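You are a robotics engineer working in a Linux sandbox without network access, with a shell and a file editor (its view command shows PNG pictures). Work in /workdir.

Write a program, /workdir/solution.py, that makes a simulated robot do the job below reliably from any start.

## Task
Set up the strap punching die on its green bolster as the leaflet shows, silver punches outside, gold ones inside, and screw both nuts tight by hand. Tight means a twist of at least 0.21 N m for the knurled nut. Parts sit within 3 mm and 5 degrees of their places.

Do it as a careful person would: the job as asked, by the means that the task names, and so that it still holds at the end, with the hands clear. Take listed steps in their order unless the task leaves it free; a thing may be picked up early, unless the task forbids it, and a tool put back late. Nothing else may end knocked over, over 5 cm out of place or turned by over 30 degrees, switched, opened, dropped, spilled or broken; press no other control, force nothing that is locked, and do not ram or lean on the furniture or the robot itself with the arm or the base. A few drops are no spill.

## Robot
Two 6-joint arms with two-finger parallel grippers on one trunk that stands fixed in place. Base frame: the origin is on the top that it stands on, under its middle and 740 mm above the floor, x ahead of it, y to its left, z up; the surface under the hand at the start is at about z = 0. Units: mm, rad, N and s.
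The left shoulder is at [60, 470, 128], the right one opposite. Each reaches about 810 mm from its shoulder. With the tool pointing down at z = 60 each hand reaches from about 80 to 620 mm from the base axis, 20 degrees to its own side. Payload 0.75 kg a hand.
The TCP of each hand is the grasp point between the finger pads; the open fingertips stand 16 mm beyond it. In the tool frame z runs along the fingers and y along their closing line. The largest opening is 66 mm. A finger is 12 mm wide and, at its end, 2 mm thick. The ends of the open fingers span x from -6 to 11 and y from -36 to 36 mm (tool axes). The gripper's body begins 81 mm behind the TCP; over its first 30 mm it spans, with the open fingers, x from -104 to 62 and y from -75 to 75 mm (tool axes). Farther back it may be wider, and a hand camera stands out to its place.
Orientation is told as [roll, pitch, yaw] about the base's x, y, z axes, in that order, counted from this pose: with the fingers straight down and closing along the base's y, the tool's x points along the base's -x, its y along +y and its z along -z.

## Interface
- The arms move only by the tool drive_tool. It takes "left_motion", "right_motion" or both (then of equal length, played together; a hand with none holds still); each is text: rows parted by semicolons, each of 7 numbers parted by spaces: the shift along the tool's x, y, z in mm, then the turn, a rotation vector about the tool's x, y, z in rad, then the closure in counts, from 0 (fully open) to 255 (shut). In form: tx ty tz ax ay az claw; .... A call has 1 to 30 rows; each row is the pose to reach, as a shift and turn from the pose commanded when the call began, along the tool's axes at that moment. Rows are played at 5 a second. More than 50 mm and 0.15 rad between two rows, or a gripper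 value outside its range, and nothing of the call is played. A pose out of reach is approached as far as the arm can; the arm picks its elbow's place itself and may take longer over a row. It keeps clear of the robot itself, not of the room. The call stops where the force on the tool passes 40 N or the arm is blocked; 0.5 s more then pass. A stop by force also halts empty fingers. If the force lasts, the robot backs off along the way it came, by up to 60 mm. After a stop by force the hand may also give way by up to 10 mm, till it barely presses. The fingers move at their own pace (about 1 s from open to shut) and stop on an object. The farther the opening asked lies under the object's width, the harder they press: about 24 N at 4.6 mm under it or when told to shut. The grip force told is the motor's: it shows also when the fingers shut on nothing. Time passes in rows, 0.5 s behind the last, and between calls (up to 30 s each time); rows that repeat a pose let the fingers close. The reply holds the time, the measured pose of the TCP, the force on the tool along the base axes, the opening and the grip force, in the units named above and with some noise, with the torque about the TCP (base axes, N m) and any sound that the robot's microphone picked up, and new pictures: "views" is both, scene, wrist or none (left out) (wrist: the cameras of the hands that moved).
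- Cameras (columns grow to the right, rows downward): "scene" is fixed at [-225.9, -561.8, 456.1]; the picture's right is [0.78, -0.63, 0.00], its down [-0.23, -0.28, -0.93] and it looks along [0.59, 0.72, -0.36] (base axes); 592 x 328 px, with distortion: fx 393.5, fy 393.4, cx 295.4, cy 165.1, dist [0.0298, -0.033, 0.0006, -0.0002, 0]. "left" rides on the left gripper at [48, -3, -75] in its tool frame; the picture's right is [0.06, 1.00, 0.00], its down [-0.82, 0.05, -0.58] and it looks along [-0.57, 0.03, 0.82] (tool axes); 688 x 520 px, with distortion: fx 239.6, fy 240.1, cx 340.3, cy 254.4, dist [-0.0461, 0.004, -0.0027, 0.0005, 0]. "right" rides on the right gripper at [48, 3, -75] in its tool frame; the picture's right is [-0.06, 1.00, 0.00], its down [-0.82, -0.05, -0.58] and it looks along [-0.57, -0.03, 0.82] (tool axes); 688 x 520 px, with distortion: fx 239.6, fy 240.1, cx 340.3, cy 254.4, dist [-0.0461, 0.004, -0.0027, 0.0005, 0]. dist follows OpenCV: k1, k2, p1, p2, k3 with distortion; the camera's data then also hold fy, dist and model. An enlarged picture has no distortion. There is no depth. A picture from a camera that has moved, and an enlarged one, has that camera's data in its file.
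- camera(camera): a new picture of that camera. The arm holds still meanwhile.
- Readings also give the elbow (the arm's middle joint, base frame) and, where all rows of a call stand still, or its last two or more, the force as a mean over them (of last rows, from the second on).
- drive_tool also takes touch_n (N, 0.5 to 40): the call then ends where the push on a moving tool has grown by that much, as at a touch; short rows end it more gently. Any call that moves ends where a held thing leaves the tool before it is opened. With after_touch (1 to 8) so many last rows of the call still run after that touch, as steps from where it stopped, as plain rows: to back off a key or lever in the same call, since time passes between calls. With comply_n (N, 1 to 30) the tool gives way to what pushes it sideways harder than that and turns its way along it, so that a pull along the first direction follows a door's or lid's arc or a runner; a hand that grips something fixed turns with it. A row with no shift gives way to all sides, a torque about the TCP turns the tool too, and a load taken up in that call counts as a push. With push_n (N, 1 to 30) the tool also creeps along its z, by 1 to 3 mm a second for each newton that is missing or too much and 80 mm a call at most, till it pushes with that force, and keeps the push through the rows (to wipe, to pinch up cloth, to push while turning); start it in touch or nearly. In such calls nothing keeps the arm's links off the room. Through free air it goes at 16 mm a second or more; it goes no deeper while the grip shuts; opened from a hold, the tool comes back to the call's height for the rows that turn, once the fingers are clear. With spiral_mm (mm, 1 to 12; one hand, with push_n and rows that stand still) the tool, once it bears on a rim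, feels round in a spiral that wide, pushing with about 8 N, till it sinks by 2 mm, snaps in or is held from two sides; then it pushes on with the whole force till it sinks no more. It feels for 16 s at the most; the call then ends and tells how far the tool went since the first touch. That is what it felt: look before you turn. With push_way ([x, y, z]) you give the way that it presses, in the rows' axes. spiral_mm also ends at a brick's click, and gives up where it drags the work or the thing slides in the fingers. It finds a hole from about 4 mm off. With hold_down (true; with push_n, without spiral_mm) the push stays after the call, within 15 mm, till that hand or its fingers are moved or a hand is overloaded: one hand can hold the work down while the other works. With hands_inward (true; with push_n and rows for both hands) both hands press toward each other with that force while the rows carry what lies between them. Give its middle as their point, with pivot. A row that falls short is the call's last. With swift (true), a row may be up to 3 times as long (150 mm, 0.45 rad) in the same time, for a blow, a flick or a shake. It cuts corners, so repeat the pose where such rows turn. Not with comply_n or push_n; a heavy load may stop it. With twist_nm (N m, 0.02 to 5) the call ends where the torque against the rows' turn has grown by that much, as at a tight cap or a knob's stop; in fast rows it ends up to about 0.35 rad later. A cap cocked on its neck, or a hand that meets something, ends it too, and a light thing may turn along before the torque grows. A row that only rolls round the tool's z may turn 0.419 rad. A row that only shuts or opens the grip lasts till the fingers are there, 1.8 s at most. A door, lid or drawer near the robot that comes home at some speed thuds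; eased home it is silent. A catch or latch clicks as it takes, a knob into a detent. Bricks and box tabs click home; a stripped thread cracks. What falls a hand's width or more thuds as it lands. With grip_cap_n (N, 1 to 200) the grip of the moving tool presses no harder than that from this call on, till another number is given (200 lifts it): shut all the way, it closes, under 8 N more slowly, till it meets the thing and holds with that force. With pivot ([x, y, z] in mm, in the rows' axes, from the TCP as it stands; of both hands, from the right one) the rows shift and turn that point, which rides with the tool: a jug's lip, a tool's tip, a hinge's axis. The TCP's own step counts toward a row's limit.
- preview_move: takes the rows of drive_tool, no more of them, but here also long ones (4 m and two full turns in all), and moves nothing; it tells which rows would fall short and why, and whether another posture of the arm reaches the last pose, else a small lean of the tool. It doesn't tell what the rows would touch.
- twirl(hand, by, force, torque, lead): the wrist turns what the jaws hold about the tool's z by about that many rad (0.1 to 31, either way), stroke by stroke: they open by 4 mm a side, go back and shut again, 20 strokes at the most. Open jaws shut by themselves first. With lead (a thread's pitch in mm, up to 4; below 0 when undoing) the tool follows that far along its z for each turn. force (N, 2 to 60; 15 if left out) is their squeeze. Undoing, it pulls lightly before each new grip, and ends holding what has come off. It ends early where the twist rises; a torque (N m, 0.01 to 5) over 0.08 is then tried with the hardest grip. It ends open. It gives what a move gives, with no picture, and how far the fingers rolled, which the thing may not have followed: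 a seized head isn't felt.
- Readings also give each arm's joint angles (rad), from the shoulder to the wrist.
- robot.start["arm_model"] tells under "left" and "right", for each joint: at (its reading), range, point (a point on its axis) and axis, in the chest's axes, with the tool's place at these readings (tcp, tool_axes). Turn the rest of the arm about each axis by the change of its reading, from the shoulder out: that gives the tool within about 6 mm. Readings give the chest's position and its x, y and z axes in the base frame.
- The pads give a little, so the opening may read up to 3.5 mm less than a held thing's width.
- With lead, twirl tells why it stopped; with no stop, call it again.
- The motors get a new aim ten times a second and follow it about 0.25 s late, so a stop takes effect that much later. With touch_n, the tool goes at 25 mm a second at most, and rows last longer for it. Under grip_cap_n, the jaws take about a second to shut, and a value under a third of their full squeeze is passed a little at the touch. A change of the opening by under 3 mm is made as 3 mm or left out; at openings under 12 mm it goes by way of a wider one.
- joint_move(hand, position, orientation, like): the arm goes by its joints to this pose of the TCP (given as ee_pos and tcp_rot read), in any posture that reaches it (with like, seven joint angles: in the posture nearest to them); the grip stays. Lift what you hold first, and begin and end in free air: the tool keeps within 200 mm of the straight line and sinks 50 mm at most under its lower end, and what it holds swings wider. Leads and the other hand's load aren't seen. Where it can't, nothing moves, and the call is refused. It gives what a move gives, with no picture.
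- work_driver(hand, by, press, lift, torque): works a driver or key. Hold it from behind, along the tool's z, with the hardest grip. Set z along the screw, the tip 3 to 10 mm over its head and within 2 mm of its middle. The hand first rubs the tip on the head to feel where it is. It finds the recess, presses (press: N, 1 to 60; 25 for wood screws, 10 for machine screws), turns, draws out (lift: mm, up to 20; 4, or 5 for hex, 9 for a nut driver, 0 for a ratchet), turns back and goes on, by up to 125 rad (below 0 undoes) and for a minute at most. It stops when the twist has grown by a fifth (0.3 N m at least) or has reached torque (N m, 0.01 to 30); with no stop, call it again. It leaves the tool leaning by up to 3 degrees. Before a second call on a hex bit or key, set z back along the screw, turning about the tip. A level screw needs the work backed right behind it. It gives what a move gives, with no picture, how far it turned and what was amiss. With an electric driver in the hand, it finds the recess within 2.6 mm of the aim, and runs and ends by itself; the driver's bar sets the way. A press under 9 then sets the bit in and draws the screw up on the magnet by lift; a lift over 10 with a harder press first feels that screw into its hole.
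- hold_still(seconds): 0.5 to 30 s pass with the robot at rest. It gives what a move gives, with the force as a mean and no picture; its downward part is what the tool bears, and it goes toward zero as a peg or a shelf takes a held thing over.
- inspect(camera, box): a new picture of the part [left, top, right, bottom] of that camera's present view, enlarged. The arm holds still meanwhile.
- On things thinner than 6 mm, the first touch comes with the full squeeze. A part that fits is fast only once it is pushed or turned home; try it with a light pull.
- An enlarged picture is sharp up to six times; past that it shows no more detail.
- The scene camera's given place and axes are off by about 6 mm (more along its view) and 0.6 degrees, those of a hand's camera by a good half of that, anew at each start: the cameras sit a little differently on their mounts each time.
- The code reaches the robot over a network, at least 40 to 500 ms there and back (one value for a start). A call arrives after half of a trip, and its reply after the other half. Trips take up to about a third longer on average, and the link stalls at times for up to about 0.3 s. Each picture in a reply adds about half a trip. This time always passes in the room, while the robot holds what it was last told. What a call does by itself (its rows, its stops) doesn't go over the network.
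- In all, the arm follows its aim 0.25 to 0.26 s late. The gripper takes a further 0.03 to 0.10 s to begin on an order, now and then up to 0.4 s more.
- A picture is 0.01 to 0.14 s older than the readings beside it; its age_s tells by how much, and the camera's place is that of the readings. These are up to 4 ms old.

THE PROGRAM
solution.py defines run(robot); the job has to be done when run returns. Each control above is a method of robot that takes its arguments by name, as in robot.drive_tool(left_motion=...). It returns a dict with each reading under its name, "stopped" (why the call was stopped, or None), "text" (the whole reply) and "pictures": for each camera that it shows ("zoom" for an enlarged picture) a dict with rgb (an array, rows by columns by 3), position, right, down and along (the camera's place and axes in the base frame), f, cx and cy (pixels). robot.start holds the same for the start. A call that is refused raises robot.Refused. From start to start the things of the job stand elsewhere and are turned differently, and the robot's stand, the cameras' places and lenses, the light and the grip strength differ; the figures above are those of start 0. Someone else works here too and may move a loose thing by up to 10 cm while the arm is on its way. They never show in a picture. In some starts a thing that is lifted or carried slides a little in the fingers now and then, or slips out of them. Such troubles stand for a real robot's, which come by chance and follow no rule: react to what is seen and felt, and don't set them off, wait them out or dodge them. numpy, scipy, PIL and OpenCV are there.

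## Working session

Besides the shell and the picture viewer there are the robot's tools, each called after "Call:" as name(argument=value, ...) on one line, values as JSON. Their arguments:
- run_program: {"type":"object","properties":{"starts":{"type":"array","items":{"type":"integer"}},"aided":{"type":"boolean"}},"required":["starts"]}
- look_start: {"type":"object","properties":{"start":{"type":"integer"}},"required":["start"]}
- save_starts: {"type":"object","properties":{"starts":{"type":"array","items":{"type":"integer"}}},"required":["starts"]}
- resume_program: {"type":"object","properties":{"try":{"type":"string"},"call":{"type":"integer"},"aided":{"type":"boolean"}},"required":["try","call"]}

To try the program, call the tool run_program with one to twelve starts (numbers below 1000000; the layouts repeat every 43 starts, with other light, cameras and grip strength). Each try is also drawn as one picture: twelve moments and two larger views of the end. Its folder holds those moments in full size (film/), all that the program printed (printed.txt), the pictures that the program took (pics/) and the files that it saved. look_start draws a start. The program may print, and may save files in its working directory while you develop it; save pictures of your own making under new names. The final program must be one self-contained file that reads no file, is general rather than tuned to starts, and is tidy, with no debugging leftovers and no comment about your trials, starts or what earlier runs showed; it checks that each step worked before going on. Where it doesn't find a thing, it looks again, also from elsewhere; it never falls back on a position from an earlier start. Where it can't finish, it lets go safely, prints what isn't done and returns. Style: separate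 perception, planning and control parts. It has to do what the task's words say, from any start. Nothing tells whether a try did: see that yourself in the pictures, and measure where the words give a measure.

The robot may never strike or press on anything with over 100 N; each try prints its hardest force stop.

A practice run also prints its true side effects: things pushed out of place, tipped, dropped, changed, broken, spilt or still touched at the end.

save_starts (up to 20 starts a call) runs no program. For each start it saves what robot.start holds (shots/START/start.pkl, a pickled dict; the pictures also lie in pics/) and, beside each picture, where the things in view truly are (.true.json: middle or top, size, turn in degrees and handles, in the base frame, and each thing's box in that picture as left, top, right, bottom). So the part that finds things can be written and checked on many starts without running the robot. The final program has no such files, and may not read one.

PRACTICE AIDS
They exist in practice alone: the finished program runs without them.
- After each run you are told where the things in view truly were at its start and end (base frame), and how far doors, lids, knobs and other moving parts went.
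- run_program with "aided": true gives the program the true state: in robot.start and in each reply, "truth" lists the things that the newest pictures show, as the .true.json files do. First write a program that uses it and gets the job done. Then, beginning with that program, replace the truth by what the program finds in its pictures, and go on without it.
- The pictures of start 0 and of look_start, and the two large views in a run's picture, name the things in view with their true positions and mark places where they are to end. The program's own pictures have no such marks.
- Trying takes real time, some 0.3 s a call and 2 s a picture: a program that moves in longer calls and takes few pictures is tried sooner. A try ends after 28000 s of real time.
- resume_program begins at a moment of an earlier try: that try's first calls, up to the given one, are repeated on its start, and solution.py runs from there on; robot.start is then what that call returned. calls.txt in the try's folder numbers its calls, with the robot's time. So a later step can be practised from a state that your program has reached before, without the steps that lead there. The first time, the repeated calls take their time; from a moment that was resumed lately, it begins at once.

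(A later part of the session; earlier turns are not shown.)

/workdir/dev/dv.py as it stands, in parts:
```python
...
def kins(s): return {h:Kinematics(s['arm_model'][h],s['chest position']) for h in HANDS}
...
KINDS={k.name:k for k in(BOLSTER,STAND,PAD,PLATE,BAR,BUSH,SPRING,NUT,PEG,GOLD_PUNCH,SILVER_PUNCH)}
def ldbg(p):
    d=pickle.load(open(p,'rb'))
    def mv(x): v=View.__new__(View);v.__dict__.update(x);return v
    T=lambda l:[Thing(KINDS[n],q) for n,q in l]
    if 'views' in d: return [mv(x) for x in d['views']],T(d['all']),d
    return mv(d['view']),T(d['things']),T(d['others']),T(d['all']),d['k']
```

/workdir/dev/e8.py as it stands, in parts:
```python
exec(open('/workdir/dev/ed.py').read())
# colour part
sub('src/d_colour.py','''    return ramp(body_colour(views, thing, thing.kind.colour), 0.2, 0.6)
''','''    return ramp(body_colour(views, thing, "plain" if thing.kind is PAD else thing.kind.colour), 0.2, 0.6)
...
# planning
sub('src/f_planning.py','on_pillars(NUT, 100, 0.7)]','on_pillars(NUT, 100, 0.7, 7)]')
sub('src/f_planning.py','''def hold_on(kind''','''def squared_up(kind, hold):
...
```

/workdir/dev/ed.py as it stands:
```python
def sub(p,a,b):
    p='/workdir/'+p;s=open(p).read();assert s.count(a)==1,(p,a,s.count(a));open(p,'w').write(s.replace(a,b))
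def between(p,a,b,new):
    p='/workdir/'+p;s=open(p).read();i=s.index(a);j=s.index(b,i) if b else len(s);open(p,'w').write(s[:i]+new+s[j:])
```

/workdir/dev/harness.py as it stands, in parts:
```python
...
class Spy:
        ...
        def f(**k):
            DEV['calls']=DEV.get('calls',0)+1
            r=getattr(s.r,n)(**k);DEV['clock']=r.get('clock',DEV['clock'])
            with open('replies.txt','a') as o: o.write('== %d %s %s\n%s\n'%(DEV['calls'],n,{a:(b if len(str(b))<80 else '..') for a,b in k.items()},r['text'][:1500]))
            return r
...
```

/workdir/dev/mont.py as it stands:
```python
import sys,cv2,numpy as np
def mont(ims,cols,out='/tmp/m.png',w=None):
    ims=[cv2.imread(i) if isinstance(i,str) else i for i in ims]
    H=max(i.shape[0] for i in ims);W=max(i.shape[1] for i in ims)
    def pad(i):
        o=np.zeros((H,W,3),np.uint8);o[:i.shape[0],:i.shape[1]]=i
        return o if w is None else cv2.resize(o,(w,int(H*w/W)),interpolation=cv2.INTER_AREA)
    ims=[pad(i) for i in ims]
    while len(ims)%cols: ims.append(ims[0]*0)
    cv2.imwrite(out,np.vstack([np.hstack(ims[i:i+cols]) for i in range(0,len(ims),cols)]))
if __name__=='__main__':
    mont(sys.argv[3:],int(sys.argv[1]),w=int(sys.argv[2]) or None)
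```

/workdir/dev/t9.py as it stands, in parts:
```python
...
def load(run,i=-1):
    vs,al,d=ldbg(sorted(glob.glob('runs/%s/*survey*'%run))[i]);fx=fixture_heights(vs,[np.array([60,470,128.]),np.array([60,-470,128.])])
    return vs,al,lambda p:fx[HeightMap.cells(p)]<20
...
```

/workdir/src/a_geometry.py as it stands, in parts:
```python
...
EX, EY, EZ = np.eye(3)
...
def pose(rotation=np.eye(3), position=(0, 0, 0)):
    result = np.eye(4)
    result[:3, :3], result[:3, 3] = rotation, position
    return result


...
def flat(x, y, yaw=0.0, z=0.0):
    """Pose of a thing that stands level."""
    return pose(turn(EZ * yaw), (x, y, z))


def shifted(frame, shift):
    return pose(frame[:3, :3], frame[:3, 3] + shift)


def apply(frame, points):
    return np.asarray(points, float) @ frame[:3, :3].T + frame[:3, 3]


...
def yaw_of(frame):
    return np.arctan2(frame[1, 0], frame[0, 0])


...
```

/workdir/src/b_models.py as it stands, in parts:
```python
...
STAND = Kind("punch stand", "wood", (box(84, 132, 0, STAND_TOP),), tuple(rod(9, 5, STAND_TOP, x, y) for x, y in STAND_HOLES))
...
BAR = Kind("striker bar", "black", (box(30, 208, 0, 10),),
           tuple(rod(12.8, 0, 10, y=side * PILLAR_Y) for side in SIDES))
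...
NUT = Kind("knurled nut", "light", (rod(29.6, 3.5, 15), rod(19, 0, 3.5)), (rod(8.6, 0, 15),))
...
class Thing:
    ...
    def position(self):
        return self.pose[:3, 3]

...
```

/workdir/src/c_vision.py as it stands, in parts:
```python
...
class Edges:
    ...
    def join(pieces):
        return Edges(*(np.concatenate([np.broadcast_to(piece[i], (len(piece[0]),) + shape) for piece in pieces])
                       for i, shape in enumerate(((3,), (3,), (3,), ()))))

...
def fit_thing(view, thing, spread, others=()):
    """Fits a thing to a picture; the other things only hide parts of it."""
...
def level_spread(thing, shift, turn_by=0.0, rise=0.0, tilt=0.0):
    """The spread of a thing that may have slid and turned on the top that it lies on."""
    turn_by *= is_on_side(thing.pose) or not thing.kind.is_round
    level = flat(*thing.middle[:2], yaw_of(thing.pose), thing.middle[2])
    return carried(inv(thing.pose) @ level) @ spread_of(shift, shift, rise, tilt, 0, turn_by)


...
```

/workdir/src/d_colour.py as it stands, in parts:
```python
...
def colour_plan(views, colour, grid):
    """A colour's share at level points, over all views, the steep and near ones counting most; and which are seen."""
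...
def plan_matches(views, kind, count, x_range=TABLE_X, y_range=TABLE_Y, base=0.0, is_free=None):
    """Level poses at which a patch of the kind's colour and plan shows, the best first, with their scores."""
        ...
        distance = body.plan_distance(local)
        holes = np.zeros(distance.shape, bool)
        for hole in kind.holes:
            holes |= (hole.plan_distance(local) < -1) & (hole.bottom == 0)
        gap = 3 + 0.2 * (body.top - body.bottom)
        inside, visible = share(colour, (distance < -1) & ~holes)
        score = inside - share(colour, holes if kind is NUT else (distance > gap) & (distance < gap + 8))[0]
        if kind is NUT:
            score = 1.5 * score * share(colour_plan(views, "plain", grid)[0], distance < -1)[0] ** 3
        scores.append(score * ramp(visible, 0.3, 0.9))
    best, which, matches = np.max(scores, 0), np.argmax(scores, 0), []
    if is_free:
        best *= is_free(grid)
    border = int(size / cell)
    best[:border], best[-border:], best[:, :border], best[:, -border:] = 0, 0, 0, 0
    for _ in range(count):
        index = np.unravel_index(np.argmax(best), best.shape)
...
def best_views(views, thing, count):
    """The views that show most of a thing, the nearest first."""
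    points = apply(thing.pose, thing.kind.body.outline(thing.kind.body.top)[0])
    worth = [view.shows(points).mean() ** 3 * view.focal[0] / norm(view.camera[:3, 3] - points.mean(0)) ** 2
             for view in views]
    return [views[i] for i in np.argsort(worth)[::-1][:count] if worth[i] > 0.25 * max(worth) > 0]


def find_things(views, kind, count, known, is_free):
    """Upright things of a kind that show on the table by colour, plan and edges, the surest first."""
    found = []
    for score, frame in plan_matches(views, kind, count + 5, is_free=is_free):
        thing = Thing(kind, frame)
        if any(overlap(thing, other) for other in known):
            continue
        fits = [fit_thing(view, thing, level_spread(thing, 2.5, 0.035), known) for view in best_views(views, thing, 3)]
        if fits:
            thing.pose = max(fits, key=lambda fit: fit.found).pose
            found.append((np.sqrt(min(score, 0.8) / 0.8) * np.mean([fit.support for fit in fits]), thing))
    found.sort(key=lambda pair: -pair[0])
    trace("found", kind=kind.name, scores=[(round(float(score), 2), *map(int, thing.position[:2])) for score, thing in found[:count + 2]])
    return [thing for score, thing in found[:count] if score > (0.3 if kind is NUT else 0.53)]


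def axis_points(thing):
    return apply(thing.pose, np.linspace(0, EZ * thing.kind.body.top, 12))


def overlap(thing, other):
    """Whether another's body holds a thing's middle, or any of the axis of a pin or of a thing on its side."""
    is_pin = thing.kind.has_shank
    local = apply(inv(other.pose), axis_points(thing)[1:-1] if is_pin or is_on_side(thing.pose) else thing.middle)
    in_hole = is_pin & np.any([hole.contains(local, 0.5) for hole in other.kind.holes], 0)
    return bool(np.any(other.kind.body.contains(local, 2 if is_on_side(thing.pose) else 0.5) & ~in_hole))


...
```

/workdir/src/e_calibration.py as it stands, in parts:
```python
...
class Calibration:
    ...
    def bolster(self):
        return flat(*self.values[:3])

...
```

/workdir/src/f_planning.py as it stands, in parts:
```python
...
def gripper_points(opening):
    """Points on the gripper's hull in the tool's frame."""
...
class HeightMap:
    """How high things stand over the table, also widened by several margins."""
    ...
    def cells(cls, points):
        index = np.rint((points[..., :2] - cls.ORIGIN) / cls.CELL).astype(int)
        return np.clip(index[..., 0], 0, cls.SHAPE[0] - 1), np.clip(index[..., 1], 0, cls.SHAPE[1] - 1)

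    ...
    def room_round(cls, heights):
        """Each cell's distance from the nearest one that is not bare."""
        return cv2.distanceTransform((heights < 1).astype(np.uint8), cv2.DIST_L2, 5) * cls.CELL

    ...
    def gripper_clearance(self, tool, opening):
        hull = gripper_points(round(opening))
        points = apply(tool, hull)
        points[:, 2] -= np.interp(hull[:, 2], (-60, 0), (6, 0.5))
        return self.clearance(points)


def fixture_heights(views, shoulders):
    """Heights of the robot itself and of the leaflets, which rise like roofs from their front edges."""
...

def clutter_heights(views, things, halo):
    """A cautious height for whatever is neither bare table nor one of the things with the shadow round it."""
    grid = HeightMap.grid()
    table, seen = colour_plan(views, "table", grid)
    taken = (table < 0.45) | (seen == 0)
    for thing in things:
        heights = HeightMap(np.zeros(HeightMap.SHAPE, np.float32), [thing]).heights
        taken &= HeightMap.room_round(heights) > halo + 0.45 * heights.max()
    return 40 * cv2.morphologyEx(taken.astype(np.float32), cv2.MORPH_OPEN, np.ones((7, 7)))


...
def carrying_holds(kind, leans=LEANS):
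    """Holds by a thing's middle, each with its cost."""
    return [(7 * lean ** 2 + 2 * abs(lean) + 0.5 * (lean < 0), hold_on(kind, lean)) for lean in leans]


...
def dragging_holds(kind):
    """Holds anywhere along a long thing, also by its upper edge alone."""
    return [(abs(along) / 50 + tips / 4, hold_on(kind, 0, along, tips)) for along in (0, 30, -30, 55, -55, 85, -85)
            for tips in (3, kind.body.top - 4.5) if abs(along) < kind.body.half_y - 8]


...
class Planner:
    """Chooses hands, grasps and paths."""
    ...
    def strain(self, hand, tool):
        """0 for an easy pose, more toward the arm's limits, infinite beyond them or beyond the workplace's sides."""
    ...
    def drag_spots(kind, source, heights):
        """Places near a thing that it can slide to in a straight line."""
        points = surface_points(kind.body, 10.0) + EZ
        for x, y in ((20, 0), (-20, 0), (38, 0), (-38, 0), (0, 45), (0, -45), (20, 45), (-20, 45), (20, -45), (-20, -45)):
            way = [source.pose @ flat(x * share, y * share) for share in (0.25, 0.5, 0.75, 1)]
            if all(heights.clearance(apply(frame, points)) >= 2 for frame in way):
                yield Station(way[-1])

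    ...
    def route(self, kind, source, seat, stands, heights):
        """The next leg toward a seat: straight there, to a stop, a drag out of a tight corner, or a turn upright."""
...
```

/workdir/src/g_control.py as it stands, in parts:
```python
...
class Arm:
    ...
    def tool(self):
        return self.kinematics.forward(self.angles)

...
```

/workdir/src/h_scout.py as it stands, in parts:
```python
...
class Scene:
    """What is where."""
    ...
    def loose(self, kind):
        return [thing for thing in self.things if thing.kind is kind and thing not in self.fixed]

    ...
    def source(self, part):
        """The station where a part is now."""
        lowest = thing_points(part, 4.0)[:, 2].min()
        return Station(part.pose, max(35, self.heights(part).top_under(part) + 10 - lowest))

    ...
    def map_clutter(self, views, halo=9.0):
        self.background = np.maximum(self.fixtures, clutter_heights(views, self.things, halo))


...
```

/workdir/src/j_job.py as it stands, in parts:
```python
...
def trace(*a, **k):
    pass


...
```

```bash
cd /workdir; cat src/c_vision.py
```

```text
# ======================================================================================
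# Perception: pictures, and fitting a model's edges to them
# ======================================================================================


class View:
    """A picture of a hand's camera with the readings that go with it."""

    def __init__(self, picture, hand, angles, read_tool, opening):
        self.hand, self.angles, self.opening = hand, angles, opening
        self.rgb = picture["rgb"]
        self.focal = np.array([picture["f"], picture.get("fy", picture["f"])])
        self.centre = np.array([picture["cx"], picture["cy"]])
        self.distortion = np.array(picture.get("dist", np.zeros(5)), float)
        u, _, vt = np.linalg.svd(np.c_[picture["right"], picture["down"], picture["along"]])
        self.told_mount = inv(read_tool) @ pose(u @ vt, picture["position"])
        self.tool, self.mount = read_tool, self.told_mount
        self.tint = np.ones(3)

    def colours(self):
        return Colours(self, self.tint)

    @property
    def camera(self):
        return self.tool @ self.mount

    def pixels(self, points):
        """Where points given in the camera's frame show."""
        x, y = (points[..., i] / np.maximum(points[..., 2], 1e-3) for i in (0, 1))
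        k1, k2, p1, p2, _ = self.distortion
        r2 = np.minimum(x * x + y * y, 5)
        radial = 1 + k1 * r2 + k2 * r2 * r2
        return np.stack([x * radial + 2 * p1 * x * y + p2 * (r2 + 2 * x * x),
                         y * radial + p1 * (r2 + 2 * y * y) + 2 * p2 * x * y], -1) * self.focal + self.centre

    def project(self, points):
        return self.pixels(apply(inv(self.camera), points))

    def box_round(self, point, share=1 / 3):
        """A part of the picture that has a point in its middle."""
        size = np.array(self.rgb.shape[1::-1])
        corner = np.clip(self.project(point) - size * share / 2, 0, size * (1 - share))
        return np.r_[corner, corner + size * share]

    def covers(self, pixels, margin=3):
        return np.all((pixels >= margin) & (pixels < np.array(self.rgb.shape[1::-1]) - 1 - margin), -1)

    def shows(self, points):
        """Which points of the room are in the picture and not behind a finger."""
        local = apply(inv(self.camera), points)
        return (local[..., 2] > 10) & self.covers(self.pixels(local)) & ~self.behind_fingers(local)

    def behind_fingers(self, local, margin=1.2):
        """Sight lines are cut with the plane of the fingertips and held against the fingers' outline there."""
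        eye = self.mount[:3, 3]
        points = apply(self.mount, local)

        def on_plane(p):
            return eye + (p - eye) * (FINGER_NEAR[2] - eye[2]) / np.maximum(p[..., 2:] - eye[2], 1e-3)

        hits, hidden = on_plane(points), np.zeros(local.shape[:-1], bool)
        for side in SIDES:
            corners = on_plane(finger_outline(side, self.opening))
            inside = np.ones_like(hidden)
            for start, end in zip(corners, corners[1:]):
                inside &= (hits - start) @ np.cross(EZ, unit(end - start)) * side < margin
            hidden |= inside
        return hidden


def sample(image, pixels, smooth=cv2.INTER_LINEAR):
    grid = np.clip(pixels, -9, 9999).reshape(-1, pixels.shape[-2], 2).astype(np.float32)
    values = cv2.remap(image, grid[..., 0], grid[..., 1], smooth, borderMode=cv2.BORDER_REPLICATE)
    return values.reshape(pixels.shape[:-1] + image.shape[2:])


FINGER_NEAR, FINGER_FAR = np.array([8.98, 0, 16.08]), np.array([-1.45, 0, 16.4])
PADS = np.array([3.0, 0, 9])


def finger_outline(side, opening):
    """A finger's outline as its camera sees it: up its back, across its end, down its far edge."""
    near, far = FINGER_NEAR + EY * side * opening / 2, FINGER_FAR + EY * side * opening / 2
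    return np.array([near + 40 * np.array([0.18, side * 0.494, -1]), near,
                     far, far + 50 * np.array([-0.367, side * 0.102, -1])])


@dataclass
class Edges:
    """Points on a model's edges. Polarity is 1 where it gets lighter along the normal, -1 darker, 0 unknown."""
    points: np.ndarray
    tangents: np.ndarray
    normals: np.ndarray
    polarity: np.ndarray

    @staticmethod
    def join(pieces):
        return Edges(*(np.concatenate([np.broadcast_to(piece[i], (len(piece[0]),) + shape) for piece in pieces])
                       for i, shape in enumerate(((3,), (3,), (3,), ()))))

    def only(self, keep):
        return Edges(self.points[keep], self.tangents[keep], self.normals[keep], self.polarity[keep])


def finger_edges(opening):
    pieces = []
    for side in SIDES:
        corners = finger_outline(side, opening)
        for start, end, count, normal in zip(corners, corners[1:], (22, 12, 26), (EX, -side * EY, -side * EY)):
            pieces.append((np.linspace(start, end, count + 4)[2:-2], unit(end - start), normal, 1))
    return Edges.join(pieces)


def kind_edges(kind, eye):
    """The rims, holes and flanks of a thing that face an eye given in the thing's frame."""
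    pieces = []

    def rim(prism, z, polarity, facing_only=False):
        points, normals = prism.outline(z)
        keep = np.sum(unit(eye - points) * normals, 1) > 0.12 if facing_only else slice(None)
        pieces.append((points[keep], np.cross(EZ, normals[keep]), normals[keep], polarity))

    for solid in kind.solids:
        others = [other for other in kind.solids if other is not solid]
        if solid.fillet:
            points, normals = solid.outline(solid.top - solid.fillet)
            sight = unit(eye - points)
            slope = np.clip(np.arctan2(-np.sum(sight * normals, 1), sight[:, 2]), 0.3, np.pi / 2)[:, None]
            points = points + solid.fillet * (normals * (np.cos(slope) - 1) + EZ * np.sin(slope))
            pieces.append((points, np.cross(EZ, normals), normals, 0))
        elif not any(other.contains(np.array([solid.x, solid.y, solid.top + 1])) for other in others):
            rim(solid, solid.top, 0, eye[2] < solid.top)
            if solid.chamfer:
                rim(solid, solid.top - solid.chamfer, 0, True)
        if kind.name not in (BOLSTER.name, STAND.name):
            if not any(other.contains(np.array([solid.x, solid.y, solid.bottom - 1])) and other.radius > solid.radius
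                       for other in others):
                rim(solid, solid.bottom, 0, eye[2] > solid.bottom)
        toward = eye[:2] - (solid.x, solid.y)
        if solid.radius == solid.half_x and norm(toward) > 2.5 * solid.radius:
            heights = np.linspace(solid.bottom + solid.point + 2, solid.top - 2,
                                  int(np.clip((solid.top - solid.bottom) / 2, 6, 16)))
            for side in SIDES:
                angle = np.arctan2(toward[1], toward[0]) + side * np.arccos(solid.radius / norm(toward))
                normal = np.array([np.cos(angle), np.sin(angle), 0])
                pieces.append((normal * solid.radius + (solid.x, solid.y, 0) + heights[:, None] * EZ, EZ, normal, 0))
    for hole in kind.holes:
        rim(hole, hole.top, 1)
    for label in kind.labels:
        rim(label, label.top, -1)
    return Edges.join(pieces)


def in_sight(points, eye, things):
    """Which points no solid of the things hides from the eye."""
    steps = np.r_[1.0, np.arange(2.5, 135, 2.0)]
    rays = points[:, None] + unit(eye - points)[:, None] * steps[:, None]
    clear = np.ones(len(points), bool)
    for thing in things:
        local = apply(inv(thing.pose), rays)
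        for solid in thing.kind.solids:
            clear &= ~solid.contains(local, -0.15).any(1)
    return clear


@dataclass
class Fit:
    """A fitted pose, what the picture tells of its six numbers, how many of its edge points show, and how plainly."""
    pose: np.ndarray
    information: np.ndarray
    found: int
    sought: int
    clarity: float = 0.0

    @property
    def support(self):
        return self.found / max(self.sought, 12)

    @property
    def merit(self):
        return self.found - 0.6 * (self.sought - self.found)


class EdgeScan:
    """The picture's contrast along the normals of a model's edges."""

    STEP = 0.5

    def __init__(self, view, in_camera, edges, reach):
        self.pixels = view.pixels(apply(in_camera, edges.points))

        def moved(change):
            return (view.pixels(apply(in_camera, edges.points + 0.01 * change)) - self.pixels) / 0.01

        along = unit(moved(edges.tangents))
        self.across = np.c_[along[:, 1], -along[:, 0]]
        self.across *= np.where(np.sum(moved(edges.normals) * self.across, 1) < 0, -1, 1)[:, None]
        by_shift = np.stack([np.sum(moved(axis) * self.across, 1) for axis in np.eye(3)], 1)
        self.jacobian = np.c_[by_shift, np.cross(edges.points, by_shift)]
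        offsets = np.arange(-np.ceil(reach) - 1.5, np.ceil(reach) + 1.51, self.STEP)
        line = self.pixels[:, None] + self.across[:, None] * offsets[:, None]
        image = view.rgb.astype(np.float32)
        profile = sum(sample(image, line + along[:, None] * k, cv2.INTER_CUBIC) for k in (-1, 0, 1)) / 3
        slope = (profile[:, 4:] - profile[:, :-4] + profile[:, 3:-1] - profile[:, 1:-3]) / 3
        grey = slope.mean(-1)
        self.offsets = offsets[2:-2]
        self.contrast = np.sqrt(grey ** 2 + 3 * np.sum((slope - grey[..., None]) ** 2, -1))
        self.contrast[grey * edges.polarity[:, None] < 0] = 0

    def peaks(self, reach):
        """For each point the offset of the likeliest edge, and its contrast, which is 0 where there is none."""
        left, middle, right = self.contrast[:, :-2], self.contrast[:, 1:-1], self.contrast[:, 2:]
        is_peak = (middle >= left) & (middle >= right) & (middle > 2.5)
        best = np.argmax(np.sqrt(middle) * is_peak * np.exp(-0.5 * (self.offsets[1:-1] / reach) ** 2), 1)
        a, b, c, found = (values[np.arange(len(best)), best] for values in (left, middle, right, is_peak))
        return self.offsets[best + 1] + self.STEP / 2 * (a - c) / np.minimum(a - 2 * b + c, -1e-6), b * found

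    def likeliest(self, spread):
        """The mix of the spread's columns that puts most edge points on contrast, by narrowing random draws."""
        gains = self.jacobian @ spread
        ridge = self.contrast / (self.contrast + 8)
        ridge = (ridge - 0.7 * cv2.blur(ridge, (13, 1))).astype(np.float32)
        draws = np.random.default_rng(0)
        pool = draws.normal(size=(3000, spread.shape[1])) * 1.3
        width = np.percentile(norm(gains, axis=1), 80)
        for share in (0.3, 0.2, 0.12, 0.07, 0.04):
            evidence = cv2.GaussianBlur(ridge, (0, 1), max(0.6 * share * width / self.STEP, 0.8))
            columns = np.clip(np.rint((pool @ gains.T - self.offsets[0]) / self.STEP), 0, len(self.offsets) - 1)
            score = evidence[np.arange(len(gains)), columns.astype(int)].mean(1) - 0.002 * np.sum(pool ** 2, 1)
            best = pool[np.argsort(-score)[:30]]
            pool = np.vstack([best, np.repeat(best, 40, 0) + draws.normal(size=(1200, best.shape[1])) * share])
        return best[0]


def fit_edges(view, edges_at, guess, spread):
    """Moves a model from a guessed pose in the room, within a spread (6 x n, its own frame), onto the picture.

    edges_at(pose) gives the edges that show at a pose.
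    """
    to_camera, mix, current = inv(view.camera), np.zeros(spread.shape[1]), guess
    fit = Fit(guess, np.zeros((6, 6)), 0, 0)
    edges = edges_at(current)
    if len(edges.points) < 8:
        return fit
    gains = norm(EdgeScan(view, to_camera @ current, edges, 1).jacobian @ spread, axis=1)
    if np.percentile(gains, 80) > 0.7:
        mix = EdgeScan(view, to_camera @ current, edges, min(3 * gains.max(), 70) + 3).likeliest(spread)
    for step, reach in enumerate((3.0, 2.5, 2.0, 1.5, 1.5)):
        current = guess @ to_pose(spread @ mix)
        edges = edges_at(current) if step in (0, 2) else edges
        if len(edges.points) < 8:
            return fit
        scan = EdgeScan(view, to_camera @ current, edges, reach)
        offsets, contrast = scan.peaks(reach)
        weights = (contrast > 0) / (1 + (offsets / (0.3 * reach)) ** 2) / 0.6 ** 2
        gains = scan.jacobian @ spread
        mix = mix + np.linalg.solve(gains.T * weights @ gains + np.eye(len(mix)), gains.T @ (weights * offsets) - mix)
    hits = contrast[(contrast > 0) & (np.abs(offsets) < 0.8)]
    return Fit(guess @ to_pose(spread @ mix), scan.jacobian.T * weights @ scan.jacobian, len(hits), len(offsets),
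               np.sum(hits / (hits + 8)) / (len(offsets) + 15))


def fit_thing(view, thing, spread, others=()):
    """Fits a thing to a picture; the other things only hide parts of it."""
    eye = view.camera[:3, 3]
    near = [other for other in others if other is not thing and norm(other.position - thing.position) < 260]

    def edges_at(frame):
        edges = kind_edges(thing.kind, apply(inv(frame), eye))
        edges = edges.only(view.shows(apply(frame, edges.points)))
        return edges.only(in_sight(apply(frame, edges.points), eye, [Thing(thing.kind, frame), *near]))

    return fit_edges(view, edges_at, thing.pose, spread)


def spread_of(x=0.0, y=0.0, z=0.0, roll=0.0, pitch=0.0, yaw=0.0):
    sizes = np.array([x, y, z, roll, pitch, yaw])
    return np.diag(sizes)[:, sizes > 0]


def level_spread(thing, shift, turn_by=0.0, rise=0.0, tilt=0.0):
    """The spread of a thing that may have slid and turned on the top that it lies on."""
    turn_by *= is_on_side(thing.pose) or not thing.kind.is_round
    level = flat(*thing.middle[:2], yaw_of(thing.pose), thing.middle[2])
    return carried(inv(thing.pose) @ level) @ spread_of(shift, shift, rise, tilt, 0, turn_by)


def sighting_error(view, kind, hold):
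    """In the tool's frame, how far from its true place a held part shows: a nut seems 2 mm lower along the line of sight."""
    sight = apply(hold, EZ * kind.body.top) - view.mount[:3, 3]
    return 2 * sight / -(sight @ hold[:3, 2]) if kind is NUT and is_upright(view.tool @ hold) else np.zeros(3)


def fit_in_hand(view, kind, hold, others=()):
    """Fits a held thing near its last hold, else where a slide or a swing between the pads would have put it."""
    def fit_from(guess):
        spread = carried(inv(guess) @ pose(position=PADS)) @ spread_of(1.3, 0.5, 1.3, 0.012, 0.03, 0.01)
        return fit_thing(view, Thing(kind, view.tool @ guess), spread, others)

    best = fit_from(hold)
    if best.support < 0.7:
        down = -view.tool[2, :3]
        wider = max((fit_from(pose(turn(EY * swing), PADS + slide * down) @ pose(position=-PADS) @ hold)
                     for swing in (0, 0.08, -0.08, 0.18, -0.18, 0.3, -0.3, 0.44, -0.44) for slide in (-3, 0.5, 4, 8)),
                    key=lambda fit: fit.merit)
        if wider.merit > best.merit + 0.28 * best.sought:
            best = fit_from(inv(view.tool) @ wider.pose)
    return best


def fit_over_seat(view, kind, frame, height, others):
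    """Fits a part in its seat, else up to some height over it."""
    def fit_at(z):
        return fit_thing(view, Thing(kind, shifted(frame, EZ * z)), spread_of(1, 1, 2, 0.03, 0.03, 0.01), others)

    best = fit_at(0)
    if best.support < 0.75:
        higher = max((fit_at(z) for z in np.arange(3.5, height + 4, 3.5)), key=lambda fit: fit.merit)
        if higher.merit > best.merit + 0.2 * best.sought:
            best = higher
    return best
```

```bash
cd /workdir; cat > dev/t21.py <<'E'
exec(open('/workdir/dev/dv.py').read())
import multiprocessing as mp
s=pickle.load(open(glob.glob('shots/*/start.pkl')[0],'rb'));K=kins(s)
def one(d):
    vs,al,_=ldbg(d+'/dbg_014_survey.pkl');sc=Scene();sc.bolster.pose=al[0].pose;sc.fixtures=fixture_heights(vs,[k.shoulder for k in K.values()])
    known=[t for t in al if t.kind is not NUT];out=[]
    for rank,(score,frame) in enumerate(plan_matches(vs,NUT,14,is_free=sc.is_free)):
        thing=Thing(NUT,frame)
        if any(overlap(thing,o) for o in known): continue
        fits=[fit_thing(v,thing,level_spread(thing,2.5,0.035),known) for v in best_views(vs,thing,3)]
        if fits: out.append((round(np.mean([f.support for f in fits]),2),round(float(np.mean([f.clarity for f in fits])),2),round(score,2),rank,int(frame[0,3]),int(frame[1,3])))
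    out.sort(reverse=True)
    return d[5:]+' '+' '.join('[s%.2f c%.2f p%.2f #%d %d,%d]'%o for o in out[:4])
ds=sorted(os.path.dirname(f) for f in glob.glob('runs/01[4-9]*/dbg_014_survey.pkl')) if (os:=__import__('os')) else 0
seen={}
for d in ds: seen[d.split('start')[1]]=d
with mp.Pool(2) as p:
    for r in p.imap(one,seen.values()): print(r,flush=True)
E
time python3 dev/t21.py
```

```text
015_start1 [s0.86 c0.59 p0.81 #0 173,-243] [s0.85 c0.62 p0.72 #1 98,-321] [s0.39 c0.15 p0.52 #3 47,362] [s0.32 c0.13 p0.54 #2 28,-363]
014_start18 [s0.92 c0.66 p0.92 #0 205,-137] [s0.92 c0.64 p0.86 #1 191,-270] [s0.48 c0.22 p0.26 #13 478,-485] [s0.40 c0.24 p0.29 #11 232,-555]
015_start4 [s0.80 c0.55 p0.72 #1 80,-138] [s0.79 c0.54 p0.90 #0 154,4] [s0.52 c0.27 p0.34 #8 278,-603] [s0.48 c0.15 p0.26 #13 464,412]
015_start5 [s0.92 c0.68 p0.74 #1 106,-246] [s0.87 c0.62 p0.94 #0 115,-47] [s0.50 c0.23 p0.27 #13 277,-570] [s0.50 c0.18 p0.27 #12 115,-371]
017_start7 [s0.88 c0.63 p0.93 #0 215,-180] [s0.88 c0.61 p0.91 #1 268,-356] [s0.29 c0.13 p0.58 #3 58,362] [s0.29 c0.12 p0.55 #4 23,362]
017_start0 [s0.95 c0.68 p0.88 #1 182,-176] [s0.86 c0.56 p0.91 #0 293,-239] [s0.55 c0.19 p0.27 #13 346,245] [s0.54 c0.20 p0.31 #11 518,367]
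015_start3 [s0.78 c0.50 p0.60 #1 109,-144] [s0.72 c0.42 p0.64 #0 157,-309] [s0.46 c0.19 p0.54 #3 560,-615] [s0.42 c0.19 p0.49 #5 29,-359]
017_start6 [s0.82 c0.55 p0.81 #1 259,-362] [s0.79 c0.56 p0.86 #0 232,-219] [s0.41 c0.17 p0.27 #12 487,-588] [s0.38 c0.15 p0.63 #2 25,359]
017_start8 [s0.91 c0.67 p0.94 #1 139,-225] [s0.89 c0.63 p0.97 #0 203,-417] [s0.45 c0.22 p0.41 #6 487,-600] [s0.44 c0.18 p0.28 #13 541,134]
017_start9 [s0.91 c0.66 p0.87 #0 112,-297] [s0.81 c0.54 p0.81 #1 71,-203] [s0.48 c0.19 p0.32 #10 475,-587] [s0.41 c0.16 p0.30 #13 -20,407]
017_start2 [s0.93 c0.62 p0.93 #0 293,-305] [s0.87 c0.59 p0.90 #1 47,-95] [s0.34 c0.20 p0.35 #10 269,-519] [s0.30 c0.13 p0.52 #3 25,364]
018_start16 [s0.92 c0.67 p0.86 #0 241,-128] [s0.86 c0.59 p0.69 #1 166,-377] [s0.45 c0.21 p0.30 #12 481,-584] [s0.33 c0.14 p0.34 #8 440,-164]
018_start17 [s0.94 c0.67 p0.97 #0 232,-128] [s0.93 c0.66 p0.95 #1 221,-200] [s0.43 c0.25 p0.27 #13 238,-557] [s0.37 c0.14 p0.54 #4 20,359]
018_start19 [s0.84 c0.54 p0.74 #1 94,-200] [s0.83 c0.59 p0.84 #0 179,-243] [s0.46 c0.24 p0.26 #13 235,-608] [s0.39 c0.14 p0.50 #4 67,-366]
018_start20 [s0.93 c0.67 p0.94 #0 218,-117] [s0.93 c0.66 p0.80 #1 139,-134] [s0.55 c0.19 p0.29 #11 418,400] [s0.49 c0.19 p0.57 #2 65,365]
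018_start21 [s0.97 c0.70 p0.91 #0 190,-159] [s0.90 c0.65 p0.71 #1 124,-165] [s0.48 c0.23 p0.28 #13 479,-483] [s0.43 c0.18 p0.54 #4 55,-365]
018_start22 [s0.92 c0.64 p0.89 #0 245,-236] [s0.89 c0.61 p0.70 #1 287,-356] [s0.39 c0.19 p0.37 #8 -20,-408] [s0.33 c0.14 p0.58 #2 65,365]
019_start23 [s0.92 c0.66 p0.72 #1 130,-186] [s0.88 c0.62 p0.93 #0 140,-30] [s0.51 c0.27 p0.27 #12 283,-548] [s0.25 c0.11 p0.39 #6 163,79]
019_start24 [s0.92 c0.65 p0.87 #0 235,-237] [s0.89 c0.63 p0.81 #1 133,-111] [s0.40 c0.16 p0.31 #11 -20,-407] [s0.36 c0.15 p0.34 #9 466,-183]
019_start26 [s0.90 c0.63 p0.87 #1 220,50] [s0.84 c0.56 p0.93 #0 137,13] [s0.27 c0.12 p0.31 #10 71,193] [s0.26 c0.13 p0.59 #2 23,-365]
019_start27 [s0.95 c0.64 p0.87 #1 227,-120] [s0.89 c0.63 p1.07 #0 218,-48] [s0.42 c0.17 p0.34 #7 514,305] [s0.41 c0.17 p0.32 #11 481,-384]
019_start38 [s0.92 c0.64 p0.98 #0 214,-87] [s0.85 c0.58 p0.78 #1 56,-116] [s0.47 c0.21 p0.48 #7 -20,-407] [s0.41 c0.26 p0.38 #8 317,-518]
019_start39 [s0.95 c0.70 p0.39 #4 169,-261] [s0.94 c0.68 p0.33 #8 145,-119] [s0.46 c0.17 p0.27 #11 292,340] [s0.41 c0.13 p0.35 #6 331,319]
real	1m50.208s
user	3m17.647s
sys	0m13.840s
```

```bash
cd /workdir; python3 - <<'E'
exec(open('dev/ed.py').read())
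sub('src/d_colour.py','''distance < -1)[0] ** 3''','''distance < -1)[0] ** 2''')
between('src/d_colour.py','def find_things(','def axis_points','''def find_things(views, kind, count, known, is_free):
    """Upright things of a kind that show on the table by colour, plan and edges, the surest first.

    A nut has no colour of its own, so more places are tried for it and its edges alone decide.
    """
    found = []
    for score, frame in plan_matches(views, kind, count + (14 if kind is NUT else 5), is_free=is_free):
        thing = Thing(kind, frame)
        if any(overlap(thing, other) for other in known):
            continue
        fits = [fit_thing(view, thing, level_spread(thing, 2.5, 0.035), known) for view in best_views(views, thing, 3)]
        if fits:
            thing.pose = max(fits, key=lambda fit: fit.found).pose
            support, clarity = np.mean([(fit.support, fit.clarity) for fit in fits], 0)
            found.append((1.5 * clarity if kind is NUT else np.sqrt(min(score, 0.8) / 0.8) * support, thing))
    found.sort(key=lambda pair: -pair[0])
    trace("found", kind=kind.name, scores=[(round(float(score), 2), *map(int, thing.position[:2])) for score, thing in found[:count + 2]])
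    return [thing for score, thing in found[:count] if score > 0.53]


''')
sub('src/h_scout.py','''        self.background = np.maximum(self.fixtures, clutter_heights(views, self.things, halo))''',
'''        unexplained = clutter_heights(views, self.things, halo, self.fixtures > 0)
        self.background = np.maximum(self.fixtures, unexplained)''')
between('src/f_planning.py','def clutter_heights(','@dataclass\nclass Station','''def clutter_heights(views, things, halo, fixtures):
    """A cautious height for whatever is neither bare table, a fixture, nor one of the things with its shadow."""
    grid = HeightMap.grid()
    table, seen = colour_plan(views, "table", grid)
    taken = ((table < 0.45) | (seen == 0)) & ~fixtures
    for thing in things:
        heights = HeightMap(np.zeros(HeightMap.SHAPE, np.float32), [thing]).heights
        taken &= HeightMap.room_round(heights) > halo + 0.45 * heights.max()
    return 40 * cv2.morphologyEx(taken.astype(np.float32), cv2.MORPH_OPEN, np.ones((7, 7)))


''')
E
cat > dev/t22.py <<'E'
exec(open('/workdir/dev/dv.py').read())
import zlib
st=pickle.loads(zlib.decompress(open('runs/019_start24/state_442.pkl','rb').read()));K=kins(st['start']);P=Planner(K)
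vs,al,_=ldbg('runs/019_start24/dbg_014_survey.pkl');sc=Scene();sc.fixtures=st['fx'];sc.things=al;sc.map_clutter(vs)
sc.things=[Thing(KINDS[n],p) for n,p in st['things']];sc.bolster.pose=sc.things[0].pose;sc.things[0]=sc.bolster
bar=sc.loose(BAR)[0];seat=[s for s in sc.seats if s.kind is BAR][0]
for i in range(2):
    leg=P.route(BAR,sc.source(bar),seat,sc.loose(STAND),sc.heights(bar));print(bar.position,np.degrees(yaw_of(bar.pose)),leg.cost,leg.dragged,leg.end and leg.end.pose[:3,3],leg.take and (leg.take.hand,leg.take.opening,leg.take.tool[:3,3],leg.take.tool[:3,2]))
    if i==0: h=sc.heights().heights
    if not leg.end or leg.end.seat: break
    bar.pose=leg.end.pose
im=cv2.applyColorMap(np.clip(h*3,0,255).astype(np.uint8),cv2.COLORMAP_JET)[::-1,::-1][60:420];cv2.imwrite('/tmp/m.png',cv2.resize(im,None,fx=1.5,fy=1.5))
vs,al,_=ldbg('runs/019_start39/dbg_014_survey.pkl');sc.fixtures=fixture_heights(vs,[k.shoulder for k in K.values()])
print([t.position for t in find_things(vs,NUT,2,[t for t in al if t.kind is not NUT],sc.is_free)],[(round(s,2),f[:2,3]) for s,f in plan_matches(vs,NUT,8,is_free=sc.is_free)])
E
rm -f /tmp/m.png; python3 dev/t22.py
```

```text
[485.44 -89.18   0.  ] 0.053796248200086105 inf False None None
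[array([ 169.35, -261.92,    0.  ]), array([ 145.83, -119.76,    0.  ])] [(0.56, array([  25., -359.])), (0.54, array([ 38.5, 364. ])), (0.51, array([ 169. , -261.5])), (0.47, array([  22., -620.])), (0.46, array([ 145., -119.])), (0.43, array([  26.5, -582.5])), (0.37, array([ 25. , 602.5])), (0.35, array([331., 319.]))]
```

View /tmp/m.png

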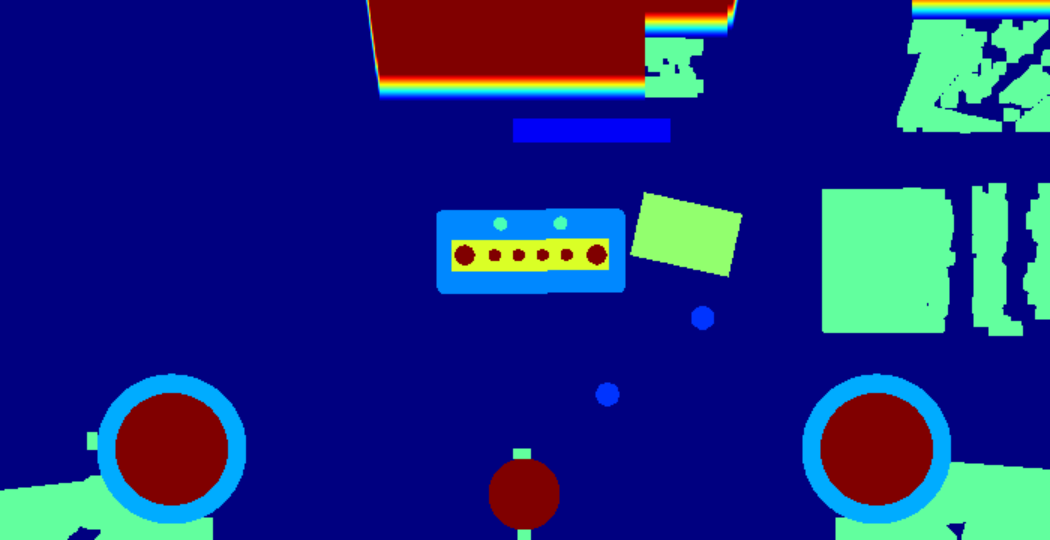

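```bash
cd /workdir; cat > dev/t23.py <<'E'
exec(open('/workdir/dev/t22.py').read().split('for i in range(2)')[0])
H=sc.heights(bar);src=sc.source(bar)
print('ramp',[(x,float(H.heights[H.cells(np.array([x,-89.,0]))])) for x in range(516,570,6)])
print('spots',[s.pose[:2,3] for s in P.drag_spots(BAR,src,H)])
for c,hold in dragging_holds(BAR)+carrying_holds(BAR):
  for spin in (0,np.pi):
    tool=src.pose@flat(0,0,spin)@inv(hold)
    st_=P.strain('right',tool),P.strain('right',shifted(tool,EZ*35))
    if not np.isfinite(max(st_)): continue
    hull=gripper_points(38);pts=apply(tool,hull);pts[:,2]-=np.interp(hull[:,2],(-60,0),(6,.5));pen=H.heights[H.cells(pts)]-pts[:,2];i=pen.argmax()
    print('%.1f'%c,int(spin),tool[:3,3],tool[:3,2],np.round(st_,1),H.gripper_clearance(tool,38),'pen %.1f'%pen[i],hull[i],pts[i])
E
python3 dev/t23.py; grep -io '"name": "[^"]*\(leaflet\|sheet\)[^}]*}' -r shots/*/pics/*scene*.true.json | head -3 | cut -c1-400
```

```text
ramp [(516, 0.0), (522, 0.0), (528, 9.600000381469727), (534, 24.0), (540, 38.400001525878906), (546, 52.79999923706055), (552, 67.19999694824219), (558, 81.5999984741211), (564, 96.0)]
spots [array([505.44, -89.17]), array([465.44, -89.2 ]), array([447.44, -89.22]), array([485.39, -44.18]), array([ 485.48, -134.18]), array([505.39, -44.17]), array([465.39, -44.2 ]), array([ 505.48, -134.17]), array([ 465.48, -134.2 ])]
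0.8 0 [485.43 -86.18  19.4 ] [ 0.  0. -1.] [0.8 1.1] -1 pen 3.0 [-32. -75. -70.] [560.4  -54.11  83.4 ]
0.8 3 [485.44 -92.18  19.4 ] [ 0.  0. -1.] [0.9 1.1] -1 pen 3.0 [-32.  75. -70.] [ 560.47 -124.11   83.4 ]
1.4 0 [485.43 -86.18  21.9 ] [ 0.  0. -1.] [0.8 1.1] -1 pen 0.5 [-32. -75. -70.] [560.4  -54.11  85.9 ]
1.4 3 [485.44 -92.18  21.9 ] [ 0.  0. -1.] [0.9 1.2] -1 pen 0.5 [-32.  75. -70.] [ 560.47 -124.11   85.9 ]
1.4 3 [ 485.47 -122.18   19.4 ] [ 0.  0. -1.] [0.3 0.3] -1 pen 3.0 [-32.  75. -70.] [ 560.5  -154.11   83.4 ]
2.0 3 [ 485.47 -122.18   21.9 ] [ 0.  0. -1.] [0.3 0.3] -1 pen 0.5 [-32.  75. -70.] [ 560.5  -154.11   85.9 ]
1.4 0 [ 485.46 -116.18   19.4 ] [ 0.  0. -1.] [0.1 0.2] -1 pen 3.0 [-32. -75. -70.] [560.43 -84.11  83.4 ]
2.0 0 [ 485.46 -116.18   21.9 ] [ 0.  0. -1.] [0.1 0.3] -1 pen 0.5 [-32. -75. -70.] [560.43 -84.11  85.9 ]
1.9 3 [ 485.49 -147.18   19.4 ] [ 0.  0. -1.] [0.3 0.3] -1 pen 3.0 [-11.  75. -70.] [ 560.5  -158.11   83.4 ]
2.5 3 [ 485.49 -147.18   21.9 ] [ 0.  0. -1.] [0.3 0.3] -1 pen 0.5 [-11.  75. -70.] [ 560.5  -158.11   85.9 ]
1.9 0 [ 485.49 -141.18   19.4 ] [ 0.  0. -1.] [0.1 0.1] -1 pen 3.0 [-32. -75. -70.] [ 560.46 -109.11   83.4 ]
2.5 0 [ 485.49 -141.18   21.9 ] [ 0.  0. -1.] [0.1 0.1] -1 pen 0.5 [-32. -75. -70.] [ 560.46 -109.11   85.9 ]
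2.5 3 [ 485.52 -177.18   19.4 ] [ 0.  0. -1.] [0.3 0.3] -1 pen 3.0 [ 17.  75. -70.] [ 560.5  -160.11   83.4 ]
3.1 3 [ 485.52 -177.18   21.9 ] [ 0.  0. -1.] [0.3 0.3] -1 pen 0.5 [ 17.  75. -70.] [ 560.5  -160.11   85.9 ]
2.5 0 [ 485.51 -171.18   19.4 ] [ 0.  0. -1.] [0.1 0.1] -1 pen 3.0 [-32. -75. -70.] [ 560.48 -139.11   83.4 ]
3.1 0 [ 485.51 -171.18   21.9 ] [ 0.  0. -1.] [0.1 0.1] -1 pen 0.5 [-32. -75. -70.] [ 560.48 -139.11   85.9 ]
0.0 0 [485.43 -86.18  18.9 ] [ 0.  0. -1.] [0.8 1.1] -1 pen 3.5 [-32. -75. -70.] [560.4  -54.11  82.9 ]
0.0 3 [485.44 -92.18  18.9 ] [ 0.  0. -1.] [0.8 1.1] -1 pen 3.5 [-32.  75. -70.] [ 560.47 -124.11   82.9 ]
0.7 0 [485.44 -88.12  20.1 ] [-0.    0.21 -0.98] [0.1 0.1] -1 pen 8.8 [ 24. -75. -70.] [ 560.47 -126.08   77.58]
1.2 3 [485.44 -93.99  18.84] [-0.    0.21 -0.98] [0.3 0.3] -1 pen 11.7 [-32.  75. -70.] [ 560.48 -139.77   74.66]
2.1 0 [485.44 -90.1   20.84] [-0.    0.41 -0.91] [0.2 0.2] -1 pen 17.4 [ 24. -75. -70.] [ 560.48 -140.43   69.03]
2.6 3 [485.44 -95.59  18.07] [-0.    0.41 -0.91] [0.3 0.3] -1 pen 23.4 [-32.  75. -70.] [ 560.5  -153.22   63.  ]
4.0 0 [485.44 -92.05  20.79] [-0.    0.59 -0.81] [0.2 0.2] -1 pen 29.1 [ 24. -75. -70.] [ 560.5  -152.54   57.31]
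4.5 3 [485.44 -96.9   16.62] [-0.    0.59 -0.81] [0.3 0.3] -1 pen 33.8 [-25.  75. -70.] [ 560.5  -158.2    52.56]
6.1 0 [485.44 -93.57  20.13] [-0.    0.72 -0.69] [0.3 0.2] -1 pen 40.9 [ 24. -75. -70.] [ 560.5  -160.53   45.49]
6.6 3 [485.44 -97.74  14.94] [-0.    0.72 -0.69] [0.2 0.2] -1 pen 41.8 [-18.  75. -70.] [ 560.5  -160.53   44.61]
shots/14/pics/000_scene.true.json:"name": "leaflet", "centre": [621.0, -97.0, 133.0], "size": [420.0, 193.0, 265.0], "yaw": -91.0, "tilt": 0, "foot_top_z": [0.0, 265.0], "box": [339, 47, 523, 231]}
shots/25/pics/000_scene.true.json:"name": "leaflet", "centre": [606.0, 33.0, 133.0], "size": [420.0, 193.0, 265.0], "yaw": -89.0, "tilt": 0, "foot_top_z": [0.0, 265.0], "box": [327, 74, 486, 232]}
shots/34/pics/000_scene.true.json:"name": "leaflet", "centre": [615.0, 30.0, 133.0], "size": [420.0, 193.0, 265.0], "yaw": -90.0, "tilt": 0, "foot_top_z": [0.0, 265.0], "box": [311, 87, 478, 215]}
```

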